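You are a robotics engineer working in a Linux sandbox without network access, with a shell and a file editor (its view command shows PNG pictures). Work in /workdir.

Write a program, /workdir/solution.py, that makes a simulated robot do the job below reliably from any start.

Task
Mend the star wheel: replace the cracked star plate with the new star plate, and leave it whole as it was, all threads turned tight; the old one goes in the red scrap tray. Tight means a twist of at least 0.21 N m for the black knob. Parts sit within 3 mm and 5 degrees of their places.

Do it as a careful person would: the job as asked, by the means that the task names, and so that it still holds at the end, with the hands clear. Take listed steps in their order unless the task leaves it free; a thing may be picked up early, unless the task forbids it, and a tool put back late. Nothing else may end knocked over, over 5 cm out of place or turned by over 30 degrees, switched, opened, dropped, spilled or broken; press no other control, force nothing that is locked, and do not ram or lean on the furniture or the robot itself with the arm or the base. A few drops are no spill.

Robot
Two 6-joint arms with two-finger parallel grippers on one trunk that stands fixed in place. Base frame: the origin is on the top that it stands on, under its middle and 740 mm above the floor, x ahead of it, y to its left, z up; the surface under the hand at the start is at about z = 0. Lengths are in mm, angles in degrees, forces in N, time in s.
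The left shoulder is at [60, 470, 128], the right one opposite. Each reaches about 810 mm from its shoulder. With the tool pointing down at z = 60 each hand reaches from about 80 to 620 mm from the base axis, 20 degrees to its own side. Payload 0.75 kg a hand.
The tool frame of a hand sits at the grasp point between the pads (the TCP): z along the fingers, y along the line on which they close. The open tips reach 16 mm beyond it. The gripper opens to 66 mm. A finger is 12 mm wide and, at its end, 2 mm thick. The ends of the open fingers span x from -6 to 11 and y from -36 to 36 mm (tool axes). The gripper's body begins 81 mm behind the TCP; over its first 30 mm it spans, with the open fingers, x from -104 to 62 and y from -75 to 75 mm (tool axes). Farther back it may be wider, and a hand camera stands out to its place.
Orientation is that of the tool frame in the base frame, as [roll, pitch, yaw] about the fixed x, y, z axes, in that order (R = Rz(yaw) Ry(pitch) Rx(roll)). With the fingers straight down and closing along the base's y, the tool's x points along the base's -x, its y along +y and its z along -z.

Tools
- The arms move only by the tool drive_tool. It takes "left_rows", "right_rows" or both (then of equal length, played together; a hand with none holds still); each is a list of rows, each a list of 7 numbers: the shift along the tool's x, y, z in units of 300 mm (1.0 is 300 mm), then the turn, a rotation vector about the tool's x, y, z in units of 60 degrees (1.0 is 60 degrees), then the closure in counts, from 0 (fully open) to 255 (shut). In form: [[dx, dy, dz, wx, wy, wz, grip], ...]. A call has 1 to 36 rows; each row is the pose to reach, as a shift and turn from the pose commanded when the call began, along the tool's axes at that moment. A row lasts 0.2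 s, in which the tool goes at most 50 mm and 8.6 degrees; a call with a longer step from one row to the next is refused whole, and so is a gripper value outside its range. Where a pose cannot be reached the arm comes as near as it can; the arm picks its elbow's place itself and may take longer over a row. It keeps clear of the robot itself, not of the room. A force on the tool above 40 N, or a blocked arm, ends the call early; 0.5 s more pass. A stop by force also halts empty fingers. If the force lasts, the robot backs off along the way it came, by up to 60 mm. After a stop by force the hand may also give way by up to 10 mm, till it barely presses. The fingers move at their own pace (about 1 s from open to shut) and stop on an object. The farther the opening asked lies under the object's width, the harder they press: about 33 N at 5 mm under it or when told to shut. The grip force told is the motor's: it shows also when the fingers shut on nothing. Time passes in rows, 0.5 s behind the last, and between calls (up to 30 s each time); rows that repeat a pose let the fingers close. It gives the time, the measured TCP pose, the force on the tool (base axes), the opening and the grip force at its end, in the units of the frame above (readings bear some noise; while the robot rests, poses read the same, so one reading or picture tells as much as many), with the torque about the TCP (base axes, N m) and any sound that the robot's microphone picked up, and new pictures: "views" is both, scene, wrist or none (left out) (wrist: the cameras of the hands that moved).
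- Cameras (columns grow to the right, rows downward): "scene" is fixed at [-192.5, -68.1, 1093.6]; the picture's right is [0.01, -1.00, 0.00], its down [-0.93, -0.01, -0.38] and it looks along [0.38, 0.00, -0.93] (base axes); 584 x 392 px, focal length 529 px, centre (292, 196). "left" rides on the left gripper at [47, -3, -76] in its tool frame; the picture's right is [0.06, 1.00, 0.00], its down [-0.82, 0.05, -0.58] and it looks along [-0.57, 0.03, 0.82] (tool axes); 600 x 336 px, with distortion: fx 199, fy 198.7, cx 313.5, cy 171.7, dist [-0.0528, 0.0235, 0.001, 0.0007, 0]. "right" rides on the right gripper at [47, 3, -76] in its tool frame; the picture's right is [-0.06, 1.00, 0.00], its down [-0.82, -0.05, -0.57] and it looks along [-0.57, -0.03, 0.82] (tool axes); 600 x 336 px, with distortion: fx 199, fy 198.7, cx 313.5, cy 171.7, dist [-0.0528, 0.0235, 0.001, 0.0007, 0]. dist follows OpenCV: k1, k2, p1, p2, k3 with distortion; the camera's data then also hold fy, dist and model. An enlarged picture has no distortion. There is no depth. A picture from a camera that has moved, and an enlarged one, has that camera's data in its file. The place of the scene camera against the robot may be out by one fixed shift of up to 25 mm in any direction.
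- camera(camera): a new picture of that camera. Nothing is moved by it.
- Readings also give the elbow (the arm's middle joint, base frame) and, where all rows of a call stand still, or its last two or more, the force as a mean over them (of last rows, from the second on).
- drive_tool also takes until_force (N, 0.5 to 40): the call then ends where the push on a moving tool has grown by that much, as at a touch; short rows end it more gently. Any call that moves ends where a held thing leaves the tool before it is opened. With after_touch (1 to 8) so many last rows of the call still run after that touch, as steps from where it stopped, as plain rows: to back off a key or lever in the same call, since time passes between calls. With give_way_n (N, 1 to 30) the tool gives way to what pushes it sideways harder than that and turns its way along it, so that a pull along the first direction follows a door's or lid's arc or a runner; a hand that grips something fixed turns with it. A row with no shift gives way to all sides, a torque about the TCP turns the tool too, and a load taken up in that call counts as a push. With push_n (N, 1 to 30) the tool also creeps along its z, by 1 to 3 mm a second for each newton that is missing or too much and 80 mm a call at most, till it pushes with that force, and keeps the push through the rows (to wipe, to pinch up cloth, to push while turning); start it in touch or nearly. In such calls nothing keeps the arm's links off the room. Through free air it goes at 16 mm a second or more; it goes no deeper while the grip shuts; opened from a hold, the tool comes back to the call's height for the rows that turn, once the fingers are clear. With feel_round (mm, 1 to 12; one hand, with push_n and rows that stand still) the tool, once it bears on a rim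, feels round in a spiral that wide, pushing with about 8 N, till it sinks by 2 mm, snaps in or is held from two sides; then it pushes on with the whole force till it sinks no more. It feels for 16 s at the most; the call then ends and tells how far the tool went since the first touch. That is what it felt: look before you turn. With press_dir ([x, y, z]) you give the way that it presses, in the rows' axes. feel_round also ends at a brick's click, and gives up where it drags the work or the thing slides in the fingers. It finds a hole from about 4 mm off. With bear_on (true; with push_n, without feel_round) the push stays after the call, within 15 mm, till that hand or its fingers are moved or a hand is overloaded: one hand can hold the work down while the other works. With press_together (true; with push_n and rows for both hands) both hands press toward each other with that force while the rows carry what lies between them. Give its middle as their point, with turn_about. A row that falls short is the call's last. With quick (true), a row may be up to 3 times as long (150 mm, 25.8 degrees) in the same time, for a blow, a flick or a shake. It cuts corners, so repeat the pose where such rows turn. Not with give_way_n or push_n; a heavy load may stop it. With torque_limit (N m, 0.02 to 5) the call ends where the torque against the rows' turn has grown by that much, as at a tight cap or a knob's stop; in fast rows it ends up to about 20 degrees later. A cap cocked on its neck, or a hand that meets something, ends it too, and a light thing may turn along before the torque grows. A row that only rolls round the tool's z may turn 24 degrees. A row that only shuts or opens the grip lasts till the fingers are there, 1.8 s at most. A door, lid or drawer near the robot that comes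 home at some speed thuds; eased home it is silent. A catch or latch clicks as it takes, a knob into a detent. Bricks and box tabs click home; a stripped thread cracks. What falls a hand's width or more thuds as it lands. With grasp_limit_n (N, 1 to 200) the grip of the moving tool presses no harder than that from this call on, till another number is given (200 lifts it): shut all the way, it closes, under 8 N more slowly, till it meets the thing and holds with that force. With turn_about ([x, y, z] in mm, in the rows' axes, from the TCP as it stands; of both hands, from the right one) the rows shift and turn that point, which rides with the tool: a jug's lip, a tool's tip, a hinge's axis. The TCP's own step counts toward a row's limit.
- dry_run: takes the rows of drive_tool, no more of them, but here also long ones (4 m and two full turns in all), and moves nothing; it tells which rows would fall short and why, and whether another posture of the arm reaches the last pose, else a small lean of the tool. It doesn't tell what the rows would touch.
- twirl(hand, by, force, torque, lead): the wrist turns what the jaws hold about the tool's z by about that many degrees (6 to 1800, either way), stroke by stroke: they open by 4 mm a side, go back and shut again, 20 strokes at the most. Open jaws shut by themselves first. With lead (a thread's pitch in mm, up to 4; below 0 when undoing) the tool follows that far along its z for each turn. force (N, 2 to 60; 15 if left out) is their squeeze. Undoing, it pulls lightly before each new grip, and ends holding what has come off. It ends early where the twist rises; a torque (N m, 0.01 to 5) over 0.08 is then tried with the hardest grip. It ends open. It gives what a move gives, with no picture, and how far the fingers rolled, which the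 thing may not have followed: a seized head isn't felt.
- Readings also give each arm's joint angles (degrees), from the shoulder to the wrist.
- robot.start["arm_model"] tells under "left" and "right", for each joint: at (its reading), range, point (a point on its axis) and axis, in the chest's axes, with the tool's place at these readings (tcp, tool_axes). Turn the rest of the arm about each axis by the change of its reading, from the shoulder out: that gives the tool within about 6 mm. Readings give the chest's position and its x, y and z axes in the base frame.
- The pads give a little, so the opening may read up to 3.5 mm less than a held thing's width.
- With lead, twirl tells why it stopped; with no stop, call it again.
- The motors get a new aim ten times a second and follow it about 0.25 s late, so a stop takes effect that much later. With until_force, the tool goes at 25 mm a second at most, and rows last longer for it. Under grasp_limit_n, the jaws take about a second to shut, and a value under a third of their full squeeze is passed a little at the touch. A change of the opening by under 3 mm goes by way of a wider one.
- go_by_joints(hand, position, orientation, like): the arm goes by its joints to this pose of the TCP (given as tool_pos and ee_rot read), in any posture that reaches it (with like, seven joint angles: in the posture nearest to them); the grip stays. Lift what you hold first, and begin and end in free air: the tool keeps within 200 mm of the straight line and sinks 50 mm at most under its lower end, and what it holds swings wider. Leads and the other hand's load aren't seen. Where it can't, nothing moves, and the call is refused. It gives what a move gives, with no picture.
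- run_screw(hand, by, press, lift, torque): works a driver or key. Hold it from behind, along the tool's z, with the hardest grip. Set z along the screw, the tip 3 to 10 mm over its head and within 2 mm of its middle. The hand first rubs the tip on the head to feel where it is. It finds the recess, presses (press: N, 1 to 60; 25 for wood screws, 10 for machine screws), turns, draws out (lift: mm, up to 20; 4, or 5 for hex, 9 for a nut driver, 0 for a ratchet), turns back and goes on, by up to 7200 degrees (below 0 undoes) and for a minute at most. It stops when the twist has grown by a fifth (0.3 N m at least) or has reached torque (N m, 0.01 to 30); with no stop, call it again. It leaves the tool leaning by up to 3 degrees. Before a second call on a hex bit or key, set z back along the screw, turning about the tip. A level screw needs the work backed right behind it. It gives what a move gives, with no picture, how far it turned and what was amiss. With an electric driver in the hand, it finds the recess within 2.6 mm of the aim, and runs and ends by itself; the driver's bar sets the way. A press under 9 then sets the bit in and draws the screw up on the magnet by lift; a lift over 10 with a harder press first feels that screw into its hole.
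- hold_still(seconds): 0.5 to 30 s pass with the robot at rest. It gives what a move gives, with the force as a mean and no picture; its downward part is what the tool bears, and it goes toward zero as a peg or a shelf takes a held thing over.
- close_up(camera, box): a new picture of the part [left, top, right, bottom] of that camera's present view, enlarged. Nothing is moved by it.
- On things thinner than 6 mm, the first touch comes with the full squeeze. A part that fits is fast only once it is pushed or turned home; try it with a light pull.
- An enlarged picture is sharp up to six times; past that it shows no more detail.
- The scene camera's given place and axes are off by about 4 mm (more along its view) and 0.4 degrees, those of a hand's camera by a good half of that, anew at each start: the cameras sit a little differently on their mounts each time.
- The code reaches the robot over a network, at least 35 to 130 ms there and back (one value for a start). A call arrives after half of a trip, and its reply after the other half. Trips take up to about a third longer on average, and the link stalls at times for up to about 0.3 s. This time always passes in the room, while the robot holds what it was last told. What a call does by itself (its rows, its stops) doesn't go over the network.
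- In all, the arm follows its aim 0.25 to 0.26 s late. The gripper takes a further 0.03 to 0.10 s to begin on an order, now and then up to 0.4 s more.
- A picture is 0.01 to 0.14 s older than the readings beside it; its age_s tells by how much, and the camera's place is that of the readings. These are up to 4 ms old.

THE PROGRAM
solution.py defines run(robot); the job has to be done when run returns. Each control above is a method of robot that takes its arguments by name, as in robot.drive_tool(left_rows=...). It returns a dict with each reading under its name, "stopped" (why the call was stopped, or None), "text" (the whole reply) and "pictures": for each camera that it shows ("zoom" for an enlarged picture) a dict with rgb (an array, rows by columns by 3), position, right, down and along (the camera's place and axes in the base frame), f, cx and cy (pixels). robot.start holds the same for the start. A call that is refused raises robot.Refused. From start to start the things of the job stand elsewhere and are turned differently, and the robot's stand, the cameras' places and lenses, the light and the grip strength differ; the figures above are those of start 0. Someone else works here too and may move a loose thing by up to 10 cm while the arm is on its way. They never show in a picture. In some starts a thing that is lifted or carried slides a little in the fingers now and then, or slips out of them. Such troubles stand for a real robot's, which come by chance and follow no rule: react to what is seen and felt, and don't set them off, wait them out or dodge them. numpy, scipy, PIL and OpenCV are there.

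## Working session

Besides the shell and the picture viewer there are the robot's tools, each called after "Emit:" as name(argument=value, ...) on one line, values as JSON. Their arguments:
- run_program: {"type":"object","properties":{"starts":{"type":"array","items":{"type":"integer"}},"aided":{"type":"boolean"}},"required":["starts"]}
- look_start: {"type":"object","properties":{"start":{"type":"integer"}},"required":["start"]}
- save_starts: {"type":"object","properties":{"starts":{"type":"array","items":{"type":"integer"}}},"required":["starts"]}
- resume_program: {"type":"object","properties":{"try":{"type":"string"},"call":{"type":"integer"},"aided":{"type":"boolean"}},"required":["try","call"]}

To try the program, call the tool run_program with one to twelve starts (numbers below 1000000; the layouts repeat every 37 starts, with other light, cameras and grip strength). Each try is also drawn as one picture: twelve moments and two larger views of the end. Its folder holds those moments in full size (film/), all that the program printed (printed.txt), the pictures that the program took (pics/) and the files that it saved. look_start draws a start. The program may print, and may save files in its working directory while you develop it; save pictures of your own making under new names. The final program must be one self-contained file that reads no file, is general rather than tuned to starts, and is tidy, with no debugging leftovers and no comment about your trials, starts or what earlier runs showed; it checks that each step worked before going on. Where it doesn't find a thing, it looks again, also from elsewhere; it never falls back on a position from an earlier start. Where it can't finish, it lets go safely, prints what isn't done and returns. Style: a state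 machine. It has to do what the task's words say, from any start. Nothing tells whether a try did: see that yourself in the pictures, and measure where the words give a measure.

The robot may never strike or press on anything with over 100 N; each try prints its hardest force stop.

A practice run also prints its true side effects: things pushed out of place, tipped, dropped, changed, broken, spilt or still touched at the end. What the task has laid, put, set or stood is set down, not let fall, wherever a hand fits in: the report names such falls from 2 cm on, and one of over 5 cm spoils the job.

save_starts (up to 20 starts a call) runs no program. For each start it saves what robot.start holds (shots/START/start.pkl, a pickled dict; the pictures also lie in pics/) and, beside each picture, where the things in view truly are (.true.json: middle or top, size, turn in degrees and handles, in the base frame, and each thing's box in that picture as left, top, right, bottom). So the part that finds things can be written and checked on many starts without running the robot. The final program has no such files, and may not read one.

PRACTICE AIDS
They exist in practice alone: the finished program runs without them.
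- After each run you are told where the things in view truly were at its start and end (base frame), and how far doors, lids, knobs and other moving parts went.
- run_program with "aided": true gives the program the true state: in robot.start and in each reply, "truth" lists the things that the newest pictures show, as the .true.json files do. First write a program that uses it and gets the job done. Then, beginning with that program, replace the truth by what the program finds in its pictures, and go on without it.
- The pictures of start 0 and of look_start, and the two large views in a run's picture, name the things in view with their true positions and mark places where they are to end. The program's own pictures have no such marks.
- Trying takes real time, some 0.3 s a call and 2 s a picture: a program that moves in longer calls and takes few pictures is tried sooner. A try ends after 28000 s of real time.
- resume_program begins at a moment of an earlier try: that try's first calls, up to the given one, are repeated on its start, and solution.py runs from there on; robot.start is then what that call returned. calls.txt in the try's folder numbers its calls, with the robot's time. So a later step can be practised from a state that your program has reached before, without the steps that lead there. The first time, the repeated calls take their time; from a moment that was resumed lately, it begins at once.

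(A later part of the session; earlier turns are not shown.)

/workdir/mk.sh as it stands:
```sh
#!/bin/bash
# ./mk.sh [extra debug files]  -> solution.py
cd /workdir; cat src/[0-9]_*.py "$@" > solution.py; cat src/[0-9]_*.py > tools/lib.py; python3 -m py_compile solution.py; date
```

Emit:
run_program(starts=[29,200,201,202,203,204,205,206,207,208,209,210])

```text
start 29: the program ran to its end; ended at 1347 s after 938 calls; force stops 0; side effects: none; picture: runs/039_start29/film.png
truly, at the start (base frame, mm): new star plate middle [169.0, 260.0, 29.0], turned -65.0 degrees; blue star plate middle [125.0, 100.0, 97.0], turned -90.0 degrees; black knob middle [161.0, 100.0, 113.0], turned -90.0 degrees; black knob middle [107.0, 131.0, 113.0], turned -90.0 degrees; black knob middle [107.0, 69.0, 113.0], turned -90.0 degrees; cracked star plate middle [125.0, 100.0, 55.0], turned -90.0 degrees; red scrap tray top [155.0, -190.0, 4.0], turned -180.0 degrees; paper towel roll middle [485.0, 630.0, 115.0], turned -90.0 degrees; masking tape middle [485.0, -400.0, 13.0], turned -90.0 degrees; plate stand middle [169.0, 260.0, 12.0], turned -85.0 degrees; parts bin middle [445.0, -770.0, 63.0], turned -90.0 degrees; red scrap tray middle [155.0, -190.0, 14.0], turned -90.0 degrees
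truly, at the end (base frame, mm): new star plate middle [124.0, 99.0, 55.0], turned -90.0 degrees; blue star plate middle [125.0, 99.0, 97.0], turned -90.0 degrees; black knob middle [161.0, 100.0, 113.0], turned -34.0 degrees; black knob middle [107.0, 131.0, 113.0], turned -13.0 degrees; black knob middle [107.0, 69.0, 113.0], turned -19.0 degrees; cracked star plate middle [155.0, -191.0, 9.0], turned -136.0 degrees; red scrap tray top [155.0, -190.0, 4.0], turned -180.0 degrees; paper towel roll middle [485.0, 630.0, 115.0], turned -90.0 degrees; masking tape middle [485.0, -400.0, 13.0], turned -90.0 degrees; plate stand middle [169.0, 260.0, 12.0], turned -85.0 degrees; red scrap tray middle [155.0, -190.0, 14.0], turned -90.0 degrees; parts bin middle [445.0, -770.0, 63.0], turned -90.0 degrees; star wheel leaflet middle [433.0, 85.0, 133.0], turned -84.0 degrees
Looking for the spacer.
The star wheel is mended, and the cracked plate is in the scrap tray.

start 200: the program ran to its end; ended at 1509 s after 1036 calls; force stops 0; side effects: none; picture: runs/039_start200/film.png
truly, at the start (base frame, mm): new star plate middle [189.0, 272.0, 29.0], turned -96.0 degrees; blue star plate middle [125.0, 100.0, 97.0], turned -90.0 degrees; spacer middle [161.0, 100.0, 76.0], turned -90.0 degrees; spacer middle [107.0, 131.0, 76.0], turned -90.0 degrees; spacer middle [107.0, 69.0, 76.0], turned -90.0 degrees; black knob middle [161.0, 100.0, 113.0], turned -90.0 degrees; black knob middle [107.0, 131.0, 113.0], turned -90.0 degrees; black knob middle [107.0, 69.0, 113.0], turned -90.0 degrees; cracked star plate middle [125.0, 100.0, 55.0], turned -90.0 degrees; red scrap tray top [155.0, -190.0, 4.0], turned -180.0 degrees; paper towel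 roll middle [485.0, 630.0, 115.0], turned -90.0 degrees; masking tape middle [485.0, -400.0, 13.0], turned -90.0 degrees; parts bin middle [445.0, -770.0, 63.0], turned -90.0 degrees; red scrap tray middle [155.0, -190.0, 14.0], turned -90.0 degrees
truly, at the end (base frame, mm): new star plate middle [126.0, 100.0, 55.0], turned 150.0 degrees; blue star plate middle [126.0, 99.0, 97.0], turned -90.0 degrees; spacer middle [162.0, 100.0, 76.0], turned -83.0 degrees; spacer middle [108.0, 131.0, 76.0], turned -92.0 degrees; spacer middle [108.0, 69.0, 76.0], turned -83.0 degrees; black knob middle [161.0, 100.0, 113.0], turned 0.0 degrees; black knob middle [107.0, 131.0, 113.0], turned -32.0 degrees; black knob middle [107.0, 69.0, 113.0], turned -12.0 degrees; cracked star plate middle [157.0, -191.0, 9.0], turned -135.0 degrees; red scrap tray top [155.0, -190.0, 4.0], turned 180.0 degrees; paper towel roll middle [485.0, 630.0, 115.0], turned -90.0 degrees; masking tape middle [485.0, -400.0, 13.0], turned -90.0 degrees; plate stand middle [189.0, 272.0, 12.0], turned -116.0 degrees; red scrap tray middle [155.0, -190.0, 14.0], turned -90.0 degrees; parts bin middle [445.0, -770.0, 63.0], turned -90.0 degrees
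Setback: stopped in row 6 (left hand): the force on the tool changed by as much as was asked; the commanded pose now lies on the row's line, as far along as the tool got.
Looking for the knob.
The star wheel is mended, and the cracked plate is in the scrap tray.

start 201: the program ran to its end; ended at 1487 s after 1008 calls; force stops 0; side effects: none; picture: runs/039_start201/film.png
truly, at the start (base frame, mm): new star plate middle [199.0, 287.0, 29.0], turned -46.0 degrees; blue star plate middle [175.0, 50.0, 97.0], turned -90.0 degrees; black knob middle [211.0, 50.0, 113.0], turned -90.0 degrees; black knob middle [157.0, 81.0, 113.0], turned -90.0 degrees; black knob middle [157.0, 19.0, 113.0], turned -90.0 degrees; cracked star plate middle [175.0, 50.0, 55.0], turned -90.0 degrees; red scrap tray top [205.0, -240.0, 4.0], turned 180.0 degrees; star wheel leaflet middle [489.0, 92.0, 133.0], turned -85.0 degrees; plate stand middle [199.0, 287.0, 12.0], turned -66.0 degrees; red scrap tray middle [205.0, -240.0, 14.0], turned -90.0 degrees; paper towel roll middle [535.0, 580.0, 115.0], turned -90.0 degrees
truly, at the end (base frame, mm): new star plate middle [176.0, 49.0, 55.0], turned 30.0 degrees; blue star plate middle [176.0, 50.0, 97.0], turned -90.0 degrees; spacer middle [157.0, 81.0, 76.0], turned 152.0 degrees; black knob middle [211.0, 50.0, 113.0], turned -28.0 degrees; black knob middle [157.0, 81.0, 113.0], turned 0.0 degrees; black knob middle [157.0, 19.0, 113.0], turned -42.0 degrees; cracked star plate middle [207.0, -239.0, 9.0], turned -91.0 degrees; red scrap tray top [205.0, -240.0, 4.0], turned 180.0 degrees; plate stand middle [199.0, 287.0, 12.0], turned -66.0 degrees; red scrap tray middle [205.0, -240.0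, 14.0], turned -90.0 degrees; masking tape middle [535.0, -450.0, 13.0], turned -90.0 degrees
Setback: stopped in row 5 (left hand): the force on the tool changed by as much as was asked; the commanded pose now lies on the row's line, as far along as the tool got.
Looking for the spacer.
The star wheel is mended, and the cracked plate is in the scrap tray.

start 202: the program ran to its end; ended at 1454 s after 1000 calls; force stops 0; side effects: none; picture: runs/039_start202/film.png
truly, at the start (base frame, mm): new star plate middle [181.0, 219.0, 29.0], turned -106.0 degrees; blue star plate middle [175.0, 50.0, 97.0], turned -90.0 degrees; black knob middle [211.0, 50.0, 113.0], turned -90.0 degrees; black knob middle [157.0, 81.0, 113.0], turned -90.0 degrees; black knob middle [157.0, 19.0, 113.0], turned -90.0 degrees; cracked star plate middle [175.0, 50.0, 55.0], turned -90.0 degrees; red scrap tray top [205.0, -240.0, 4.0], turned -180.0 degrees; star wheel leaflet middle [438.0, 113.0, 133.0], turned -81.0 degrees; plate stand middle [181.0, 219.0, 12.0], turned -126.0 degrees; red scrap tray middle [205.0, -240.0, 14.0], turned -90.0 degrees
truly, at the end (base frame, mm): new star plate middle [176.0, 50.0, 55.0], turned -90.0 degrees; blue star plate middle [175.0, 51.0, 97.0], turned -90.0 degrees; black knob middle [211.0, 50.0, 113.0], turned 9.0 degrees; black knob middle [157.0, 81.0, 113.0], turned -2.0 degrees; black knob middle [157.0, 19.0, 113.0], turned -2.0 degrees; cracked star plate middle [205.0, -238.0, 9.0], turned -150.0 degrees; red scrap tray top [205.0, -240.0, 4.0], turned -180.0 degrees; red scrap tray middle [205.0, -240.0, 14.0], turned -90.0 degrees; masking tape middle [535.0, -450.0, 13.0], turned -90.0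 degrees; plate stand middle [181.0, 219.0, 12.0], turned -126.0 degrees; star wheel leaflet middle [438.0, 113.0, 133.0], turned -81.0 degrees
The star wheel is mended, and the cracked plate is in the scrap tray.

start 203: the program ran to its end; ended at 1356 s after 945 calls; force stops 0; side effects: none; picture: runs/039_start203/film.png
truly, at the start (base frame, mm): new star plate middle [247.0, 325.0, 29.0], turned -44.0 degrees; blue star plate middle [175.0, 50.0, 97.0], turned -90.0 degrees; black knob middle [211.0, 50.0, 113.0], turned -90.0 degrees; black knob middle [157.0, 81.0, 113.0], turned -90.0 degrees; black knob middle [157.0, 19.0, 113.0], turned -90.0 degrees; cracked star plate middle [175.0, 50.0, 55.0], turned -90.0 degrees; red scrap tray top [205.0, -240.0, 4.0], turned -180.0 degrees; plate stand middle [247.0, 325.0, 12.0], turned -64.0 degrees; paper towel roll middle [535.0, 580.0, 115.0], turned -90.0 degrees; star wheel leaflet middle [503.0, 38.0, 133.0], turned -86.0 degrees; masking tape middle [535.0, -450.0, 13.0], turned -90.0 degrees; red scrap tray middle [205.0, -240.0, 14.0], turned -90.0 degrees
truly, at the end (base frame, mm): new star plate middle [175.0, 49.0, 55.0], turned -90.0 degrees; blue star plate middle [175.0, 50.0, 97.0], turned -90.0 degrees; black knob middle [211.0, 50.0, 113.0], turned -27.0 degrees; black knob middle [157.0, 81.0, 113.0], turned 2.0 degrees; black knob middle [157.0, 19.0, 113.0], turned -8.0 degrees; cracked star plate middle [209.0, -240.0, 9.0], turned -90.0 degrees; red scrap tray top [205.0, -240.0, 4.0], turned -180.0 degrees; plate stand middle [247.0, 325.0, 12.0], turned -64.0 degrees; paper towel roll middle [535.0, 580.0, 115.0], turned -90.0 degrees; red scrap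 tray middle [205.0, -240.0, 14.0], turned -90.0 degrees; masking tape middle [535.0, -450.0, 13.0], turned -90.0 degrees
Setback: stopped in row 6 (left hand): the force on the tool changed by as much as was asked; the commanded pose now lies on the row's line, as far along as the tool got.
The star wheel is mended, and the cracked plate is in the scrap tray.

start 204: the program ran to its end; ended at 1314 s after 948 calls; force stops 0; side effects: none; picture: runs/039_start204/film.png
truly, at the start (base frame, mm): new star plate middle [226.0, 247.0, 29.0], turned -73.0 degrees; blue star plate middle [175.0, 100.0, 97.0], turned -90.0 degrees; black knob middle [211.0, 100.0, 113.0], turned -90.0 degrees; black knob middle [157.0, 131.0, 113.0], turned -90.0 degrees; black knob middle [157.0, 69.0, 113.0], turned -90.0 degrees; cracked star plate middle [175.0, 100.0, 55.0], turned -90.0 degrees; red scrap tray top [205.0, -190.0, 4.0], turned -180.0 degrees; plate stand middle [226.0, 247.0, 12.0], turned -93.0 degrees; star wheel leaflet middle [481.0, 204.0, 133.0], turned -97.0 degrees; masking tape middle [535.0, -400.0, 13.0], turned -90.0 degrees; red scrap tray middle [205.0, -190.0, 14.0], turned -90.0 degrees
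truly, at the end (base frame, mm): new star plate middle [176.0, 100.0, 55.0], turned -90.0 degrees; blue star plate middle [176.0, 100.0, 97.0], turned -90.0 degrees; black knob middle [211.0, 100.0, 113.0], turned -9.0 degrees; black knob middle [157.0, 131.0, 113.0], turned 6.0 degrees; black knob middle [157.0, 69.0, 113.0], turned -8.0 degrees; cracked star plate middle [204.0, -187.0, 9.0], turned -91.0 degrees; red scrap tray top [205.0, -190.0, 4.0], turned -180.0 degrees; paper towel roll middle [535.0, 630.0, 115.0], turned -90.0 degrees; plate stand middle [226.0, 247.0, 12.0], turned -93.0 degrees; masking tape middle [535.0, -400.0, 13.0], turned -90.0 degrees; star wheel leaflet middle [481.0, 204.0, 133.0], turned -97.0 degrees; red scrap tray middle [205.0, -190.0, 14.0], turned -90.0 degrees; parts bin middle [495.0, -770.0, 63.0], turned -90.0 degrees
The star wheel is mended, and the cracked plate is in the scrap tray.

start 205: the program ran to its end; ended at 1312 s after 939 calls; force stops 0; side effects: none; picture: runs/039_start205/film.png
truly, at the start (base frame, mm): new star plate middle [220.0, 221.0, 29.0], turned -104.0 degrees; blue star plate middle [125.0, 100.0, 97.0], turned -90.0 degrees; black knob middle [161.0, 100.0, 113.0], turned -90.0 degrees; black knob middle [107.0, 131.0, 113.0], turned -90.0 degrees; black knob middle [107.0, 69.0, 113.0], turned -90.0 degrees; cracked star plate middle [125.0, 100.0, 55.0], turned -90.0 degrees; red scrap tray top [155.0, -190.0, 4.0], turned -180.0 degrees; plate stand middle [220.0, 221.0, 12.0], turned -124.0 degrees; masking tape middle [485.0, -400.0, 13.0], turned -90.0 degrees; paper towel roll middle [485.0, 630.0, 115.0], turned -90.0 degrees; parts bin middle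 [445.0, -770.0, 63.0], turned -90.0 degrees; red scrap tray middle [155.0, -190.0, 14.0], turned -90.0 degrees
truly, at the end (base frame, mm): new star plate middle [125.0, 100.0, 55.0], turned -90.0 degrees; blue star plate middle [125.0, 100.0, 97.0], turned -90.0 degrees; black knob middle [161.0, 100.0, 113.0], turned -27.0 degrees; black knob middle [107.0, 131.0, 113.0], turned -11.0 degrees; black knob middle [107.0, 69.0, 113.0], turned 2.0 degrees; cracked star plate middle [155.0, -191.0, 9.0], turned -135.0 degrees; red scrap tray top [155.0, -190.0, 4.0], turned -180.0 degrees; paper towel roll middle [485.0, 630.0, 115.0], turned -90.0 degrees; masking tape middle [485.0, -400.0, 13.0], turned -90.0 degrees; plate stand middle [220.0, 221.0, 12.0], turned -124.0 degrees; red scrap tray middle [155.0, -190.0, 14.0], turned -90.0 degrees; parts bin middle [445.0, -770.0, 63.0], turned -90.0 degrees
The star wheel is mended, and the cracked plate is in the scrap tray.

start 206: the program ran to its end; ended at 1334 s after 931 calls; force stops 0; side effects: none; picture: runs/039_start206/film.png
truly, at the start (base frame, mm): new star plate middle [60.0, 258.0, 29.0], turned -108.0 degrees; blue star plate middle [125.0, 100.0, 97.0], turned -90.0 degrees; black knob middle [161.0, 100.0, 113.0], turned -90.0 degrees; black knob middle [107.0, 131.0, 113.0], turned -90.0 degrees; black knob middle [107.0, 69.0, 113.0], turned -90.0 degrees; cracked star plate middle [125.0, 100.0, 55.0], turned -90.0 degrees; red scrap tray top [155.0, -190.0, 4.0], turned -180.0 degrees; paper towel roll middle [485.0, 630.0, 115.0], turned -90.0 degrees; masking tape middle [485.0, -400.0, 13.0], turned -90.0 degrees; star wheel leaflet middle [428.0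, 70.0, 133.0], turned -87.0 degrees; parts bin middle [445.0, -770.0, 63.0], turned -90.0 degrees; plate stand middle [60.0, 258.0, 12.0], turned -128.0 degrees; red scrap tray middle [155.0, -190.0, 14.0], turned -90.0 degrees
truly, at the end (base frame, mm): new star plate middle [125.0, 99.0, 55.0], turned 30.0 degrees; blue star plate middle [125.0, 99.0, 97.0], turned -90.0 degrees; black knob middle [161.0, 100.0, 113.0], turned -4.0 degrees; black knob middle [107.0, 131.0, 113.0], turned -12.0 degrees; black knob middle [107.0, 69.0, 113.0], turned -15.0 degrees; cracked star plate middle [155.0, -190.0, 9.0], turned -134.0 degrees; red scrap tray top [155.0, -190.0, 4.0], turned 180.0 degrees; paper towel roll middle [485.0, 630.0, 115.0], turned -90.0 degrees; masking tape middle [485.0, -400.0, 13.0], turned -90.0 degrees; plate stand middle [60.0, 258.0, 12.0], turned -128.0 degrees; red scrap tray middle [155.0, -190.0, 14.0], turned -90.0 degrees; parts bin middle [445.0, -770.0, 63.0], turned -90.0 degrees
The star wheel is mended, and the cracked plate is in the scrap tray.

start 207: the program ran to its end; ended at 1350 s after 963 calls; force stops 0; side effects: none; picture: runs/039_start207/film.png
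truly, at the start (base frame, mm): new star plate middle [135.0, 273.0, 29.0], turned -77.0 degrees; blue star plate middle [175.0, 50.0, 97.0], turned -90.0 degrees; black knob middle [211.0, 50.0, 113.0], turned -90.0 degrees; black knob middle [157.0, 81.0, 113.0], turned -90.0 degrees; black knob middle [157.0, 19.0, 113.0], turned -90.0 degrees; cracked star plate middle [175.0, 50.0, 55.0], turned -90.0 degrees; red scrap tray top [205.0, -240.0, 4.0], turned 180.0 degrees; star wheel leaflet middle [471.0, -3.0, 133.0], turned -102.0 degrees; plate stand middle [135.0, 273.0, 12.0], turned -97.0 degrees; red scrap tray middle [205.0, -240.0, 14.0], turned -90.0 degrees
truly, at the end (base frame, mm): new star plate middle [175.0, 49.0, 55.0], turned 30.0 degrees; blue star plate middle [176.0, 50.0, 97.0], turned -90.0 degrees; black knob middle [211.0, 50.0, 113.0], turned -31.0 degrees; black knob middle [157.0, 81.0, 113.0], turned -9.0 degrees; black knob middle [157.0, 19.0, 113.0], turned -3.0 degrees; cracked star plate middle [208.0, -242.0, 9.0], turned -150.0 degrees; red scrap tray top [205.0, -240.0, 4.0], turned 180.0 degrees; paper towel roll middle [535.0, 580.0, 115.0], turned -90.0 degrees; masking tape middle [535.0, -450.0, 13.0], turned -90.0 degrees; plate stand middle [135.0, 273.0, 12.0], turned -97.0 degrees; red scrap tray middle [205.0, -240.0, 14.0], turned -90.0 degrees
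Looking for the spacer.
The star wheel is mended, and the cracked plate is in the scrap tray.

start 208: the program ran to its end; ended at 1395 s after 1006 calls; force stops 0; side effects: none; picture: runs/039_start208/film.png
truly, at the start (base frame, mm): new star plate middle [190.0, 212.0, 29.0], turned -106.0 degrees; blue star plate middle [175.0, 50.0, 97.0], turned -90.0 degrees; black knob middle [211.0, 50.0, 113.0], turned -90.0 degrees; black knob middle [157.0, 81.0, 113.0], turned -90.0 degrees; black knob middle [157.0, 19.0, 113.0], turned -90.0 degrees; cracked star plate middle [175.0, 50.0, 55.0], turned -90.0 degrees; red scrap tray top [205.0, -240.0, 4.0], turned 180.0 degrees; plate stand middle [190.0, 212.0, 12.0], turned -126.0 degrees; star wheel leaflet middle [486.0, 126.0, 133.0], turned -85.0 degrees; red scrap tray middle [205.0, -240.0, 14.0], turned -90.0 degrees
truly, at the end (base frame, mm): new star plate middle [175.0, 49.0, 55.0], turned -90.0 degrees; blue star plate middle [175.0, 49.0, 97.0], turned -90.0 degrees; black knob middle [211.0, 50.0, 113.0], turned -47.0 degrees; black knob middle [157.0, 81.0, 113.0], turned -3.0 degrees; black knob middle [157.0, 19.0, 113.0], turned -9.0 degrees; cracked star plate middle [207.0, -237.0, 9.0], turned -90.0 degrees; red scrap tray top [205.0, -240.0, 4.0], turned 180.0 degrees; paper towel roll middle [535.0, 580.0, 115.0], turned -90.0 degrees; red scrap tray middle [205.0, -240.0, 14.0], turned -90.0 degrees; masking tape middle [535.0, -450.0, 13.0], turned -90.0 degrees; plate stand middle [190.0, 212.0, 12.0], turned -126.0 degrees; star wheel leaflet middle [486.0, 126.0, 133.0], turned -85.0 degrees
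Setback: stopped in row 2 (left hand): the held thing left the tool; the commanded pose is now the measured one.
Looking for the blue plate.
Setback: stopped in row 12 (left hand): the held thing left the tool; the commanded pose is now the measured one.
Looking for the knob.
The star wheel is mended, and the cracked plate is in the scrap tray.

start 209: the program ran to its end; ended at 1392 s after 938 calls; force stops 0; side effects: none; picture: runs/039_start209/film.png
truly, at the start (base frame, mm): new star plate middle [195.0, 254.0, 29.0], turned -84.0 degrees; blue star plate middle [175.0, 50.0, 97.0], turned -90.0 degrees; black knob middle [211.0, 50.0, 113.0], turned -90.0 degrees; black knob middle [157.0, 81.0, 113.0], turned -90.0 degrees; black knob middle [157.0, 19.0, 113.0], turned -90.0 degrees; cracked star plate middle [175.0, 50.0, 55.0], turned -90.0 degrees; red scrap tray top [205.0, -240.0, 4.0], turned 180.0 degrees; star wheel leaflet middle [455.0, 47.0, 133.0], turned -93.0 degrees; plate stand middle [195.0, 254.0, 12.0], turned -104.0 degrees; red scrap tray middle [205.0, -240.0, 14.0], turned -90.0 degrees; paper towel roll middle [535.0, 580.0, 115.0], turned -90.0 degrees
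truly, at the end (base frame, mm): new star plate middle [174.0, 50.0, 55.0], turned -90.0 degrees; blue star plate middle [175.0, 50.0, 97.0], turned -89.0 degrees; black knob middle [211.0, 50.0, 113.0], turned 1.0 degrees; black knob middle [157.0, 81.0, 113.0], turned 2.0 degrees; black knob middle [157.0, 19.0, 113.0], turned -12.0 degrees; cracked star plate middle [206.0, -238.0, 9.0], turned -90.0 degrees; red scrap tray top [205.0, -240.0, 4.0], turned 180.0 degrees; paper towel roll middle [535.0, 580.0, 115.0], turned -90.0 degrees; plate stand middle [195.0, 254.0, 12.0], turned -104.0 degrees; red scrap tray middle [205.0, -240.0, 14.0], turned -90.0 degrees; masking tape middle [535.0, -450.0, 13.0], turned -90.0 degrees
The star wheel is mended, and the cracked plate is in the scrap tray.

start 210: the program ran to its end; ended at 1444 s after 976 calls; force stops 0; side effects: none; picture: runs/039_start210/film.png
truly, at the start (base frame, mm): new star plate middle [187.0, 267.0, 29.0], turned -39.0 degrees; blue star plate middle [125.0, 100.0, 97.0], turned -90.0 degrees; black knob middle [161.0, 100.0, 113.0], turned -90.0 degrees; black knob middle [107.0, 131.0, 113.0], turned -90.0 degrees; black knob middle [107.0, 69.0, 113.0], turned -90.0 degrees; cracked star plate middle [125.0, 100.0, 55.0], turned -90.0 degrees; red scrap tray top [155.0, -190.0, 4.0], turned -180.0 degrees; plate stand middle [187.0, 267.0, 12.0], turned -59.0 degrees; masking tape middle [485.0, -400.0, 13.0], turned -90.0 degrees; star wheel leaflet middle [462.0, 146.0, 133.0], turned -88.0 degrees; parts bin middle [445.0, -770.0, 63.0], turned -90.0 degrees; red scrap tray middle [155.0, -190.0, 14.0], turned -90.0 degrees; paper towel roll middle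 [485.0, 630.0, 115.0], turned -90.0 degrees
truly, at the end (base frame, mm): new star plate middle [125.0, 101.0, 55.0], turned -90.0 degrees; blue star plate middle [125.0, 100.0, 97.0], turned -90.0 degrees; black knob middle [161.0, 100.0, 113.0], turned 8.0 degrees; black knob middle [107.0, 131.0, 113.0], turned -6.0 degrees; black knob middle [107.0, 69.0, 113.0], turned -10.0 degrees; cracked star plate middle [156.0, -188.0, 9.0], turned -135.0 degrees; red scrap tray top [155.0, -190.0, 4.0], turned 180.0 degrees; paper towel roll middle [485.0, 630.0, 115.0], turned -90.0 degrees; masking tape middle [485.0, -400.0, 13.0], turned -90.0 degrees; plate stand middle [187.0, 267.0, 12.0], turned -59.0 degrees; red scrap tray middle [155.0, -190.0, 14.0], turned -90.0 degrees; parts bin middle [445.0, -770.0, 63.0], turned -90.0 degrees; star wheel leaflet middle [462.0, 146.0, 133.0], turned -88.0 degrees
Looking for the spacer.
The star wheel is mended, and the cracked plate is in the scrap tray.
```

View /workdir/runs/039_start208/film.png

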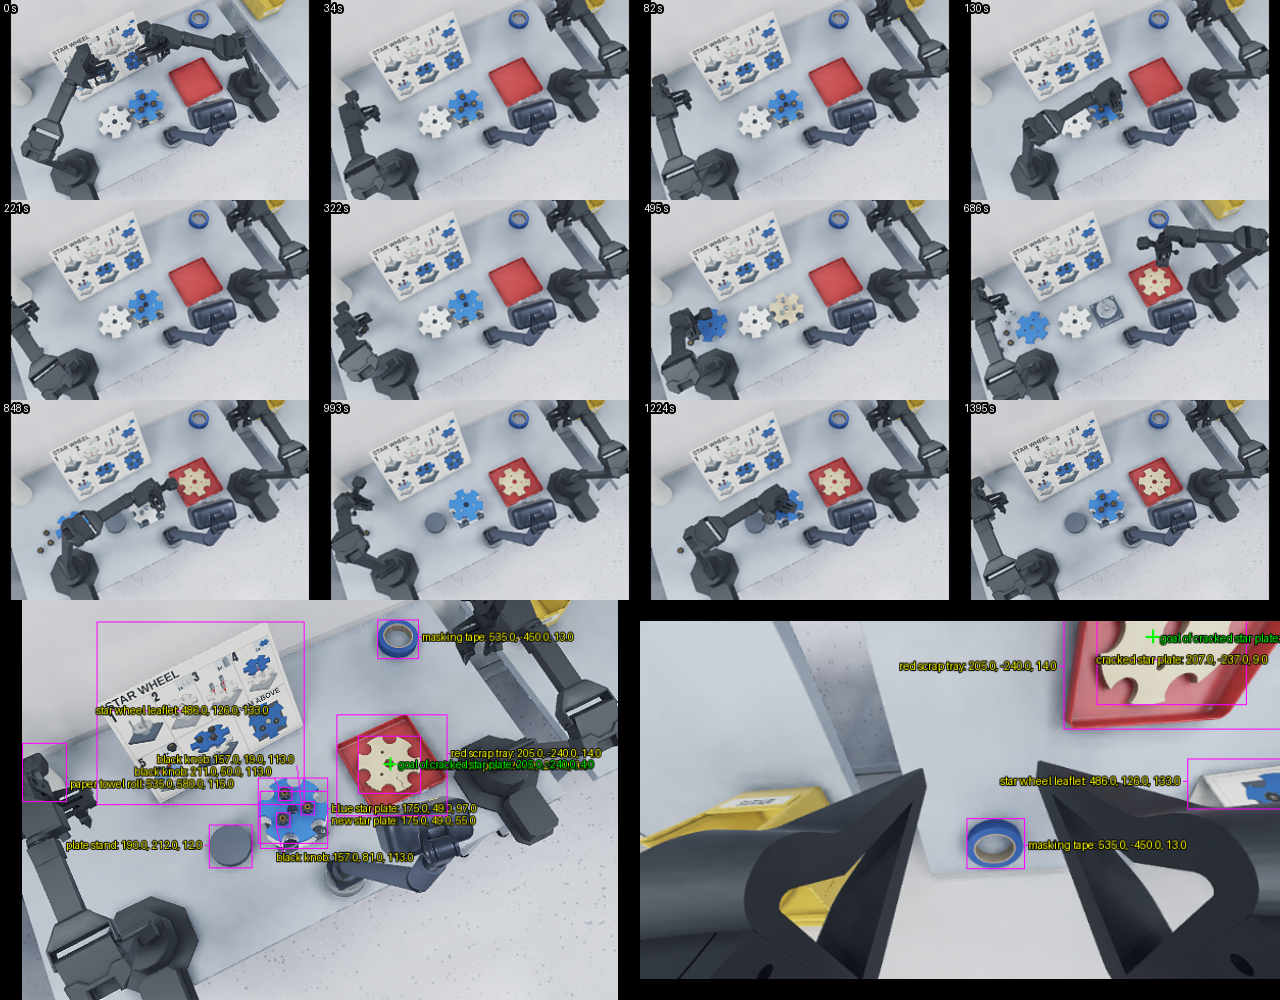

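```bash
cd /workdir; ./mk.sh dev/dbg2.py; cat tools/rep2.sh
```

```text
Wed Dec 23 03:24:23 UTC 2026
#!/bin/bash
# per start: counts, and the story from the last DROP on if it did not finish
for d in /workdir/runs/$1*; do f=$d/out.txt; echo "== $(basename $d) tasks $(grep -c 'STATE end_task' $f) drops $(grep -c DROP $f) setbacks $(grep -c SETBACK $f) searches $(grep -c 'STATE search' $f) $(grep -e 'Not fin' -e mended $f | cut -c1-60)"
grep -q mended $f || grep -e SETBACK -e DROP -e TRUTH -e Error -e 'IDENT.*array' -e 'FINDP.*array' -e 'STATE end_task' $f | tac | sed '/STATE end_task/,$d' | tac | sed -e 's/array//g;s/\.0\([,)]\)/\1/g;s/  */ /g;s/\(\.[0-9]\)[0-9]/\1/g;s/stopped in row [0-9]* (left hand): the force on the tool//' | cut -c1-${3:-130} | head -${2:-10}; done; date
```

Emit:
run_program(starts=[200,201,203,211,212,213,214,215,216,217,218,219])

```text
start 200: the program ran to its end; ended at 1412 s after 966 calls; force stops 0; side effects: none; picture: runs/040_start200/film.png
truly, at the start (base frame, mm): new star plate middle [189.0, 272.0, 29.0], turned -96.0 degrees; blue star plate middle [125.0, 100.0, 97.0], turned -90.0 degrees; spacer middle [161.0, 100.0, 76.0], turned -90.0 degrees; spacer middle [107.0, 131.0, 76.0], turned -90.0 degrees; spacer middle [107.0, 69.0, 76.0], turned -90.0 degrees; black knob middle [161.0, 100.0, 113.0], turned -90.0 degrees; black knob middle [107.0, 131.0, 113.0], turned -90.0 degrees; black knob middle [107.0, 69.0, 113.0], turned -90.0 degrees; cracked star plate middle [125.0, 100.0, 55.0], turned -90.0 degrees; red scrap tray top [155.0, -190.0, 4.0], turned -180.0 degrees; paper towel roll middle [485.0, 630.0, 115.0], turned -90.0 degrees; masking tape middle [485.0, -400.0, 13.0], turned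 -90.0 degrees; parts bin middle [445.0, -770.0, 63.0], turned -90.0 degrees; red scrap tray middle [155.0, -190.0, 14.0], turned -90.0 degrees
truly, at the end (base frame, mm): new star plate middle [125.0, 99.0, 55.0], turned 150.0 degrees; blue star plate middle [125.0, 99.0, 97.0], turned -90.0 degrees; spacer middle [161.0, 100.0, 76.0], turned -83.0 degrees; spacer middle [108.0, 131.0, 76.0], turned -90.0 degrees; spacer middle [108.0, 69.0, 76.0], turned -83.0 degrees; black knob middle [161.0, 100.0, 113.0], turned -1.0 degrees; black knob middle [107.0, 131.0, 113.0], turned -11.0 degrees; black knob middle [107.0, 69.0, 113.0], turned -11.0 degrees; cracked star plate middle [155.0, -189.0, 9.0], turned -135.0 degrees; red scrap tray top [155.0, -190.0, 4.0], turned -180.0 degrees; paper towel roll middle [485.0, 630.0, 115.0], turned -90.0 degrees; masking tape middle [485.0, -400.0, 13.0], turned -90.0 degrees; plate stand middle [189.0, 272.0, 12.0], turned -116.0 degrees; red scrap tray middle [155.0, -190.0, 14.0], turned -90.0 degrees; parts bin middle [445.0, -770.0, 63.0], turned -90.0 degrees

start 201: the program ran to its end; ended at 1497 s after 1006 calls; force stops 0; side effects: none; picture: runs/040_start201/film.png
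truly, at the start (base frame, mm): new star plate middle [199.0, 287.0, 29.0], turned -46.0 degrees; blue star plate middle [175.0, 50.0, 97.0], turned -90.0 degrees; black knob middle [211.0, 50.0, 113.0], turned -90.0 degrees; black knob middle [157.0, 81.0, 113.0], turned -90.0 degrees; black knob middle [157.0, 19.0, 113.0], turned -90.0 degrees; cracked star plate middle [175.0, 50.0, 55.0], turned -90.0 degrees; red scrap tray top [205.0, -240.0, 4.0], turned 180.0 degrees; star wheel leaflet middle [489.0, 92.0, 133.0], turned -85.0 degrees; plate stand middle [199.0, 287.0, 12.0], turned -66.0 degrees; red scrap tray middle [205.0, -240.0, 14.0], turned -90.0 degrees; paper towel roll middle [535.0, 580.0, 115.0], turned -90.0 degrees
truly, at the end (base frame, mm): new star plate middle [176.0, 49.0, 55.0], turned 30.0 degrees; blue star plate middle [175.0, 49.0, 97.0], turned -90.0 degrees; black knob middle [211.0, 50.0, 113.0], turned 6.0 degrees; black knob middle [157.0, 81.0, 113.0], turned -5.0 degrees; black knob middle [157.0, 19.0, 113.0], turned -9.0 degrees; cracked star plate middle [209.0, -239.0, 9.0], turned -91.0 degrees; red scrap tray top [205.0, -240.0, 4.0], turned 180.0 degrees; plate stand middle [199.0, 287.0, 12.0], turned -66.0 degrees; red scrap tray middle [205.0, -240.0, 14.0], turned -90.0 degrees; masking tape middle [535.0, -450.0, 13.0], turned -90.0 degrees

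start 203: the program ran to its end; ended at 1356 s after 931 calls; force stops 0; side effects: none; picture: runs/040_start203/film.png
truly, at the start (base frame, mm): new star plate middle [247.0, 325.0, 29.0], turned -44.0 degrees; blue star plate middle [175.0, 50.0, 97.0], turned -90.0 degrees; black knob middle [211.0, 50.0, 113.0], turned -90.0 degrees; black knob middle [157.0, 81.0, 113.0], turned -90.0 degrees; black knob middle [157.0, 19.0, 113.0], turned -90.0 degrees; cracked star plate middle [175.0, 50.0, 55.0], turned -90.0 degrees; red scrap tray top [205.0, -240.0, 4.0], turned -180.0 degrees; plate stand middle [247.0, 325.0, 12.0], turned -64.0 degrees; paper towel roll middle [535.0, 580.0, 115.0], turned -90.0 degrees; star wheel leaflet middle [503.0, 38.0, 133.0], turned -86.0 degrees; masking tape middle [535.0, -450.0, 13.0], turned -90.0 degrees; red scrap tray middle [205.0, -240.0, 14.0], turned -90.0 degrees
truly, at the end (base frame, mm): new star plate middle [175.0, 50.0, 55.0], turned -90.0 degrees; blue star plate middle [175.0, 50.0, 97.0], turned -90.0 degrees; black knob middle [211.0, 50.0, 113.0], turned -29.0 degrees; black knob middle [157.0, 81.0, 113.0], turned -1.0 degrees; black knob middle [157.0, 19.0, 113.0], turned -5.0 degrees; cracked star plate middle [206.0, -239.0, 9.0], turned -90.0 degrees; red scrap tray top [205.0, -240.0, 4.0], turned -180.0 degrees; plate stand middle [247.0, 325.0, 12.0], turned -64.0 degrees; paper towel roll middle [535.0, 580.0, 115.0], turned -90.0 degrees; red scrap tray middle [205.0, -240.0, 14.0], turned -90.0 degrees; masking tape middle [535.0, -450.0, 13.0], turned -90.0 degrees

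start 211: the program ran to its end; ended at 1295 s after 923 calls; force stops 0; side effects: none; picture: runs/040_start211/film.png
truly, at the start (base frame, mm): new star plate middle [144.0, 245.0, 29.0], turned -61.0 degrees; blue star plate middle [175.0, 50.0, 97.0], turned -90.0 degrees; black knob middle [211.0, 50.0, 113.0], turned -90.0 degrees; black knob middle [157.0, 81.0, 113.0], turned -90.0 degrees; black knob middle [157.0, 19.0, 113.0], turned -90.0 degrees; cracked star plate middle [175.0, 50.0, 55.0], turned -90.0 degrees; red scrap tray top [205.0, -240.0, 4.0], turned 180.0 degrees; star wheel leaflet middle [485.0, -51.0, 133.0], turned -83.0 degrees; plate stand middle [144.0, 245.0, 12.0], turned -81.0 degrees; red scrap tray middle [205.0, -240.0, 14.0], turned -90.0 degrees
truly, at the end (base frame, mm): new star plate middle [175.0, 49.0, 55.0], turned -90.0 degrees; blue star plate middle [175.0, 49.0, 97.0], turned -90.0 degrees; black knob middle [211.0, 50.0, 113.0], turned -27.0 degrees; black knob middle [157.0, 81.0, 113.0], turned -1.0 degrees; black knob middle [157.0, 19.0, 113.0], turned -4.0 degrees; cracked star plate middle [203.0, -238.0, 9.0], turned -89.0 degrees; red scrap tray top [205.0, -240.0, 4.0], turned 180.0 degrees; red scrap tray middle [205.0, -240.0, 14.0], turned -90.0 degrees; masking tape middle [535.0, -450.0, 13.0], turned -90.0 degrees; plate stand middle [144.0, 245.0, 12.0], turned -81.0 degrees

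start 212: the program ran to its end; ended at 1359 s after 966 calls; force stops 0; side effects: none; picture: runs/040_start212/film.png
truly, at the start (base frame, mm): new star plate middle [265.0, 196.0, 29.0], turned -84.0 degrees; blue star plate middle [175.0, 50.0, 97.0], turned -90.0 degrees; black knob middle [211.0, 50.0, 113.0], turned -90.0 degrees; black knob middle [157.0, 81.0, 113.0], turned -90.0 degrees; black knob middle [157.0, 19.0, 113.0], turned -90.0 degrees; cracked star plate middle [175.0, 50.0, 55.0], turned -90.0 degrees; red scrap tray top [205.0, -240.0, 4.0], turned 180.0 degrees; plate stand middle [265.0, 196.0, 12.0], turned -104.0 degrees; star wheel leaflet middle [481.0, 21.0, 133.0], turned -86.0 degrees; red scrap tray middle [205.0, -240.0, 14.0], turned -90.0 degrees
truly, at the end (base frame, mm): new star plate middle [175.0, 50.0, 55.0], turned -90.0 degrees; blue star plate middle [175.0, 49.0, 97.0], turned -90.0 degrees; black knob middle [211.0, 50.0, 113.0], turned -1.0 degrees; black knob middle [157.0, 81.0, 113.0], turned 76.0 degrees; black knob middle [157.0, 19.0, 113.0], turned -11.0 degrees; cracked star plate middle [209.0, -242.0, 9.0], turned -91.0 degrees; red scrap tray top [205.0, -240.0, 4.0], turned 180.0 degrees; red scrap tray middle [205.0, -240.0, 14.0], turned -90.0 degrees; masking tape middle [535.0, -450.0, 13.0], turned -90.0 degrees; plate stand middle [265.0, 196.0, 12.0], turned -104.0 degrees

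start 213: the program ran to its end; ended at 1369 s after 960 calls; force stops 0; side effects: none; picture: runs/040_start213/film.png
truly, at the start (base frame, mm): new star plate middle [235.0, 242.0, 29.0], turned -68.0 degrees; blue star plate middle [175.0, 50.0, 97.0], turned -90.0 degrees; black knob middle [211.0, 50.0, 113.0], turned -90.0 degrees; black knob middle [157.0, 81.0, 113.0], turned -90.0 degrees; black knob middle [157.0, 19.0, 113.0], turned -90.0 degrees; cracked star plate middle [175.0, 50.0, 55.0], turned -90.0 degrees; red scrap tray top [205.0, -240.0, 4.0], turned 180.0 degrees; plate stand middle [235.0, 242.0, 12.0], turned -88.0 degrees; star wheel leaflet middle [474.0, 79.0, 133.0], turned -94.0 degrees; red scrap tray middle [205.0, -240.0, 14.0], turned -90.0 degrees; paper towel roll middle [535.0, 580.0, 115.0], turned -90.0 degrees
truly, at the end (base frame, mm): new star plate middle [176.0, 51.0, 55.0], turned -90.0 degrees; blue star plate middle [175.0, 51.0, 97.0], turned -90.0 degrees; black knob middle [211.0, 50.0, 113.0], turned 6.0 degrees; black knob middle [157.0, 81.0, 113.0], turned -6.0 degrees; black knob middle [157.0, 19.0, 113.0], turned 8.0 degrees; cracked star plate middle [202.0, -240.0, 9.0], turned -90.0 degrees; red scrap tray top [205.0, -240.0, 4.0], turned 180.0 degrees; paper towel roll middle [535.0, 580.0, 115.0], turned -90.0 degrees; plate stand middle [235.0, 242.0, 12.0], turned -88.0 degrees; red scrap tray middle [205.0, -240.0, 14.0], turned -90.0 degrees; masking tape middle [535.0, -450.0, 13.0], turned -90.0 degrees

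start 214: the program ran to its end; ended at 1443 s after 963 calls; force stops 0; side effects: none; picture: runs/040_start214/film.png
truly, at the start (base frame, mm): new star plate middle [169.0, 260.0, 29.0], turned -65.0 degrees; blue star plate middle [125.0, 100.0, 97.0], turned -90.0 degrees; black knob middle [161.0, 100.0, 113.0], turned -90.0 degrees; black knob middle [107.0, 131.0, 113.0], turned -90.0 degrees; black knob middle [107.0, 69.0, 113.0], turned -90.0 degrees; cracked star plate middle [125.0, 100.0, 55.0], turned -90.0 degrees; red scrap tray top [155.0, -190.0, 4.0], turned -180.0 degrees; paper towel roll middle [485.0, 630.0, 115.0], turned -90.0 degrees; masking tape middle [485.0, -400.0, 13.0], turned -90.0 degrees; plate stand middle [169.0, 260.0, 12.0], turned -85.0 degrees; star wheel leaflet middle [433.0, 85.0, 133.0], turned -84.0 degrees; parts bin middle [445.0, -770.0, 63.0], turned -90.0 degrees; red scrap tray middle [155.0, -190.0, 14.0], turned -90.0 degrees
truly, at the end (base frame, mm): new star plate middle [124.0, 99.0, 55.0], turned -90.0 degrees; blue star plate middle [124.0, 100.0, 97.0], turned -90.0 degrees; black knob middle [161.0, 100.0, 113.0], turned -24.0 degrees; black knob middle [107.0, 131.0, 113.0], turned -5.0 degrees; black knob middle [107.0, 69.0, 113.0], turned -15.0 degrees; cracked star plate middle [155.0, -187.0, 9.0], turned -136.0 degrees; red scrap tray top [155.0, -190.0, 4.0], turned 180.0 degrees; paper towel roll middle [485.0, 630.0, 115.0], turned -90.0 degrees; masking tape middle [485.0, -400.0, 13.0], turned -90.0 degrees; plate stand middle [169.0, 260.0, 12.0], turned -85.0 degrees; red scrap tray middle [155.0, -190.0, 14.0], turned -90.0 degrees; parts bin middle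 [445.0, -770.0, 63.0], turned -90.0 degrees; star wheel leaflet middle [433.0, 85.0, 133.0], turned -84.0 degrees

start 215: the program ran to its end; ended at 1369 s after 947 calls; force stops 0; side effects: none; picture: runs/040_start215/film.png
truly, at the start (base frame, mm): new star plate middle [227.0, 252.0, 29.0], turned -35.0 degrees; blue star plate middle [175.0, 50.0, 97.0], turned -90.0 degrees; black knob middle [211.0, 50.0, 113.0], turned -90.0 degrees; black knob middle [157.0, 81.0, 113.0], turned -90.0 degrees; black knob middle [157.0, 19.0, 113.0], turned -90.0 degrees; cracked star plate middle [175.0, 50.0, 55.0], turned -90.0 degrees; red scrap tray top [205.0, -240.0, 4.0], turned 180.0 degrees; plate stand middle [227.0, 252.0, 12.0], turned -55.0 degrees; star wheel leaflet middle [499.0, 61.0, 133.0], turned -89.0 degrees; red scrap tray middle [205.0, -240.0, 14.0], turned -90.0 degrees
truly, at the end (base frame, mm): new star plate middle [175.0, 49.0, 55.0], turned -90.0 degrees; blue star plate middle [175.0, 50.0, 97.0], turned -90.0 degrees; black knob middle [211.0, 50.0, 113.0], turned 4.0 degrees; black knob middle [157.0, 81.0, 113.0], turned -7.0 degrees; black knob middle [157.0, 19.0, 113.0], turned -11.0 degrees; cracked star plate middle [209.0, -241.0, 9.0], turned -90.0 degrees; red scrap tray top [205.0, -240.0, 4.0], turned 180.0 degrees; plate stand middle [227.0, 252.0, 12.0], turned -55.0 degrees; red scrap tray middle [205.0, -240.0, 14.0], turned -90.0 degrees; masking tape middle [535.0, -450.0, 13.0], turned -90.0 degrees

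start 216: the program ran to its end; ended at 1363 s after 972 calls; force stops 0; side effects: none; picture: runs/040_start216/film.png
truly, at the start (base frame, mm): new star plate middle [196.0, 255.0, 29.0], turned -83.0 degrees; blue star plate middle [175.0, 50.0, 97.0], turned -90.0 degrees; black knob middle [211.0, 50.0, 113.0], turned -90.0 degrees; black knob middle [157.0, 81.0, 113.0], turned -90.0 degrees; black knob middle [157.0, 19.0, 113.0], turned -90.0 degrees; cracked star plate middle [175.0, 50.0, 55.0], turned -90.0 degrees; red scrap tray top [205.0, -240.0, 4.0], turned 180.0 degrees; star wheel leaflet middle [482.0, 94.0, 133.0], turned -84.0 degrees; plate stand middle [196.0, 255.0, 12.0], turned -103.0 degrees; red scrap tray middle [205.0, -240.0, 14.0], turned -90.0 degrees
truly, at the end (base frame, mm): new star plate middle [176.0, 50.0, 55.0], turned -90.0 degrees; blue star plate middle [175.0, 50.0, 97.0], turned -90.0 degrees; black knob middle [211.0, 50.0, 113.0], turned 14.0 degrees; black knob middle [157.0, 81.0, 113.0], turned -2.0 degrees; black knob middle [157.0, 19.0, 113.0], turned -6.0 degrees; cracked star plate middle [205.0, -236.0, 9.0], turned -150.0 degrees; red scrap tray top [205.0, -240.0, 4.0], turned 180.0 degrees; plate stand middle [196.0, 255.0, 12.0], turned -103.0 degrees; red scrap tray middle [205.0, -240.0, 14.0], turned -90.0 degrees; masking tape middle [535.0, -450.0, 13.0], turned -90.0 degrees; star wheel leaflet middle [482.0, 94.0, 133.0], turned -84.0 degrees

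start 217: the program ran to its end; ended at 1352 s after 929 calls; force stops 0; side effects: none; picture: runs/040_start217/film.png
truly, at the start (base frame, mm): new star plate middle [212.0, 273.0, 29.0], turned -63.0 degrees; blue star plate middle [125.0, 100.0, 97.0], turned -90.0 degrees; black knob middle [161.0, 100.0, 113.0], turned -90.0 degrees; black knob middle [107.0, 131.0, 113.0], turned -90.0 degrees; black knob middle [107.0, 69.0, 113.0], turned -90.0 degrees; cracked star plate middle [125.0, 100.0, 55.0], turned -90.0 degrees; red scrap tray top [155.0, -190.0, 4.0], turned -180.0 degrees; plate stand middle [212.0, 273.0, 12.0], turned -83.0 degrees; masking tape middle [485.0, -400.0, 13.0], turned -90.0 degrees; star wheel leaflet middle [456.0, 83.0, 133.0], turned -91.0 degrees; parts bin middle [445.0, -770.0, 63.0], turned -90.0 degrees
truly, at the end (base frame, mm): new star plate middle [126.0, 99.0, 55.0], turned -90.0 degrees; blue star plate middle [126.0, 99.0, 97.0], turned -90.0 degrees; black knob middle [161.0, 100.0, 113.0], turned 23.0 degrees; black knob middle [107.0, 131.0, 113.0], turned -12.0 degrees; black knob middle [107.0, 69.0, 113.0], turned -15.0 degrees; cracked star plate middle [154.0, -190.0, 9.0], turned -135.0 degrees; red scrap tray top [155.0, -190.0, 4.0], turned -180.0 degrees; paper towel roll middle [485.0, 630.0, 115.0], turned -90.0 degrees; plate stand middle [212.0, 273.0, 12.0], turned -83.0 degrees; masking tape middle [485.0, -400.0, 13.0], turned -90.0 degrees; red scrap tray middle [155.0, -190.0, 14.0], turned -90.0 degrees; parts bin middle [445.0, -770.0, 63.0], turned -90.0 degrees; star wheel leaflet middle [456.0, 83.0, 133.0], turned -91.0 degrees

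start 218: the program ran to its end; ended at 1847 s after 1354 calls; force stops 0; side effects: none; picture: runs/040_start218/film.png
truly, at the start (base frame, mm): new star plate middle [47.0, 277.0, 29.0], turned -88.0 degrees; blue star plate middle [125.0, 50.0, 97.0], turned -90.0 degrees; black knob middle [161.0, 50.0, 113.0], turned -90.0 degrees; black knob middle [107.0, 81.0, 113.0], turned -90.0 degrees; black knob middle [107.0, 19.0, 113.0], turned -90.0 degrees; cracked star plate middle [125.0, 50.0, 55.0], turned -90.0 degrees; red scrap tray top [155.0, -240.0, 4.0], turned -180.0 degrees; star wheel leaflet middle [395.0, 145.0, 133.0], turned -73.0 degrees; masking tape middle [485.0, -450.0, 13.0], turned -90.0 degrees; plate stand middle [47.0, 277.0, 12.0], turned -108.0 degrees; paper towel roll middle [485.0, 580.0, 115.0], turned -90.0 degrees; parts bin middle [445.0, -820.0, 63.0], turned -90.0 degrees; red scrap tray middle [155.0, -240.0, 14.0], turned -90.0 degrees
truly, at the end (base frame, mm): new star plate middle [125.0, 50.0, 55.0], turned -91.0 degrees; blue star plate middle [125.0, 50.0, 97.0], turned -91.0 degrees; spacer middle [107.0, 19.0, 76.0], turned -95.0 degrees; black knob middle [161.0, 50.0, 113.0], turned 4.0 degrees; black knob middle [107.0, 81.0, 113.0], turned -15.0 degrees; black knob middle [192.0, 265.0, 11.0], turned -73.0 degrees; cracked star plate middle [157.0, -238.0, 9.0], turned -149.0 degrees; red scrap tray top [155.0, -240.0, 4.0], turned 180.0 degrees; masking tape middle [485.0, -450.0, 13.0], turned -90.0 degrees; red scrap tray middle [155.0, -240.0, 14.0], turned -90.0 degrees; plate stand middle [47.0, 277.0, 12.0], turned -108.0 degrees; star wheel leaflet middle [395.0, 145.0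, 133.0], turned -73.0 degrees; parts bin middle [445.0, -820.0, 63.0], turned -90.0 degrees

start 219: the program ran to its end; ended at 1363 s after 927 calls; force stops 0; side effects: none; picture: runs/040_start219/film.png
truly, at the start (base frame, mm): new star plate middle [203.0, 247.0, 29.0], turned -42.0 degrees; blue star plate middle [175.0, 50.0, 97.0], turned -90.0 degrees; black knob middle [211.0, 50.0, 113.0], turned -90.0 degrees; black knob middle [157.0, 81.0, 113.0], turned -90.0 degrees; black knob middle [157.0, 19.0, 113.0], turned -90.0 degrees; cracked star plate middle [175.0, 50.0, 55.0], turned -90.0 degrees; red scrap tray top [205.0, -240.0, 4.0], turned -180.0 degrees; star wheel leaflet middle [444.0, 157.0, 133.0], turned -90.0 degrees; plate stand middle [203.0, 247.0, 12.0], turned -62.0 degrees; red scrap tray middle [205.0, -240.0, 14.0], turned -90.0 degrees
truly, at the end (base frame, mm): new star plate middle [175.0, 50.0, 55.0], turned -90.0 degrees; blue star plate middle [175.0, 50.0, 97.0], turned -90.0 degrees; black knob middle [211.0, 50.0, 113.0], turned 5.0 degrees; black knob middle [157.0, 81.0, 113.0], turned -5.0 degrees; black knob middle [157.0, 19.0, 113.0], turned -9.0 degrees; cracked star plate middle [205.0, -237.0, 9.0], turned -90.0 degrees; red scrap tray top [205.0, -240.0, 4.0], turned -180.0 degrees; plate stand middle [203.0, 247.0, 12.0], turned -62.0 degrees; red scrap tray middle [205.0, -240.0, 14.0], turned -90.0 degrees; masking tape middle [535.0, -450.0, 13.0], turned -90.0 degrees; star wheel leaflet middle [444.0, 157.0, 133.0], turned -90.0 degrees
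```

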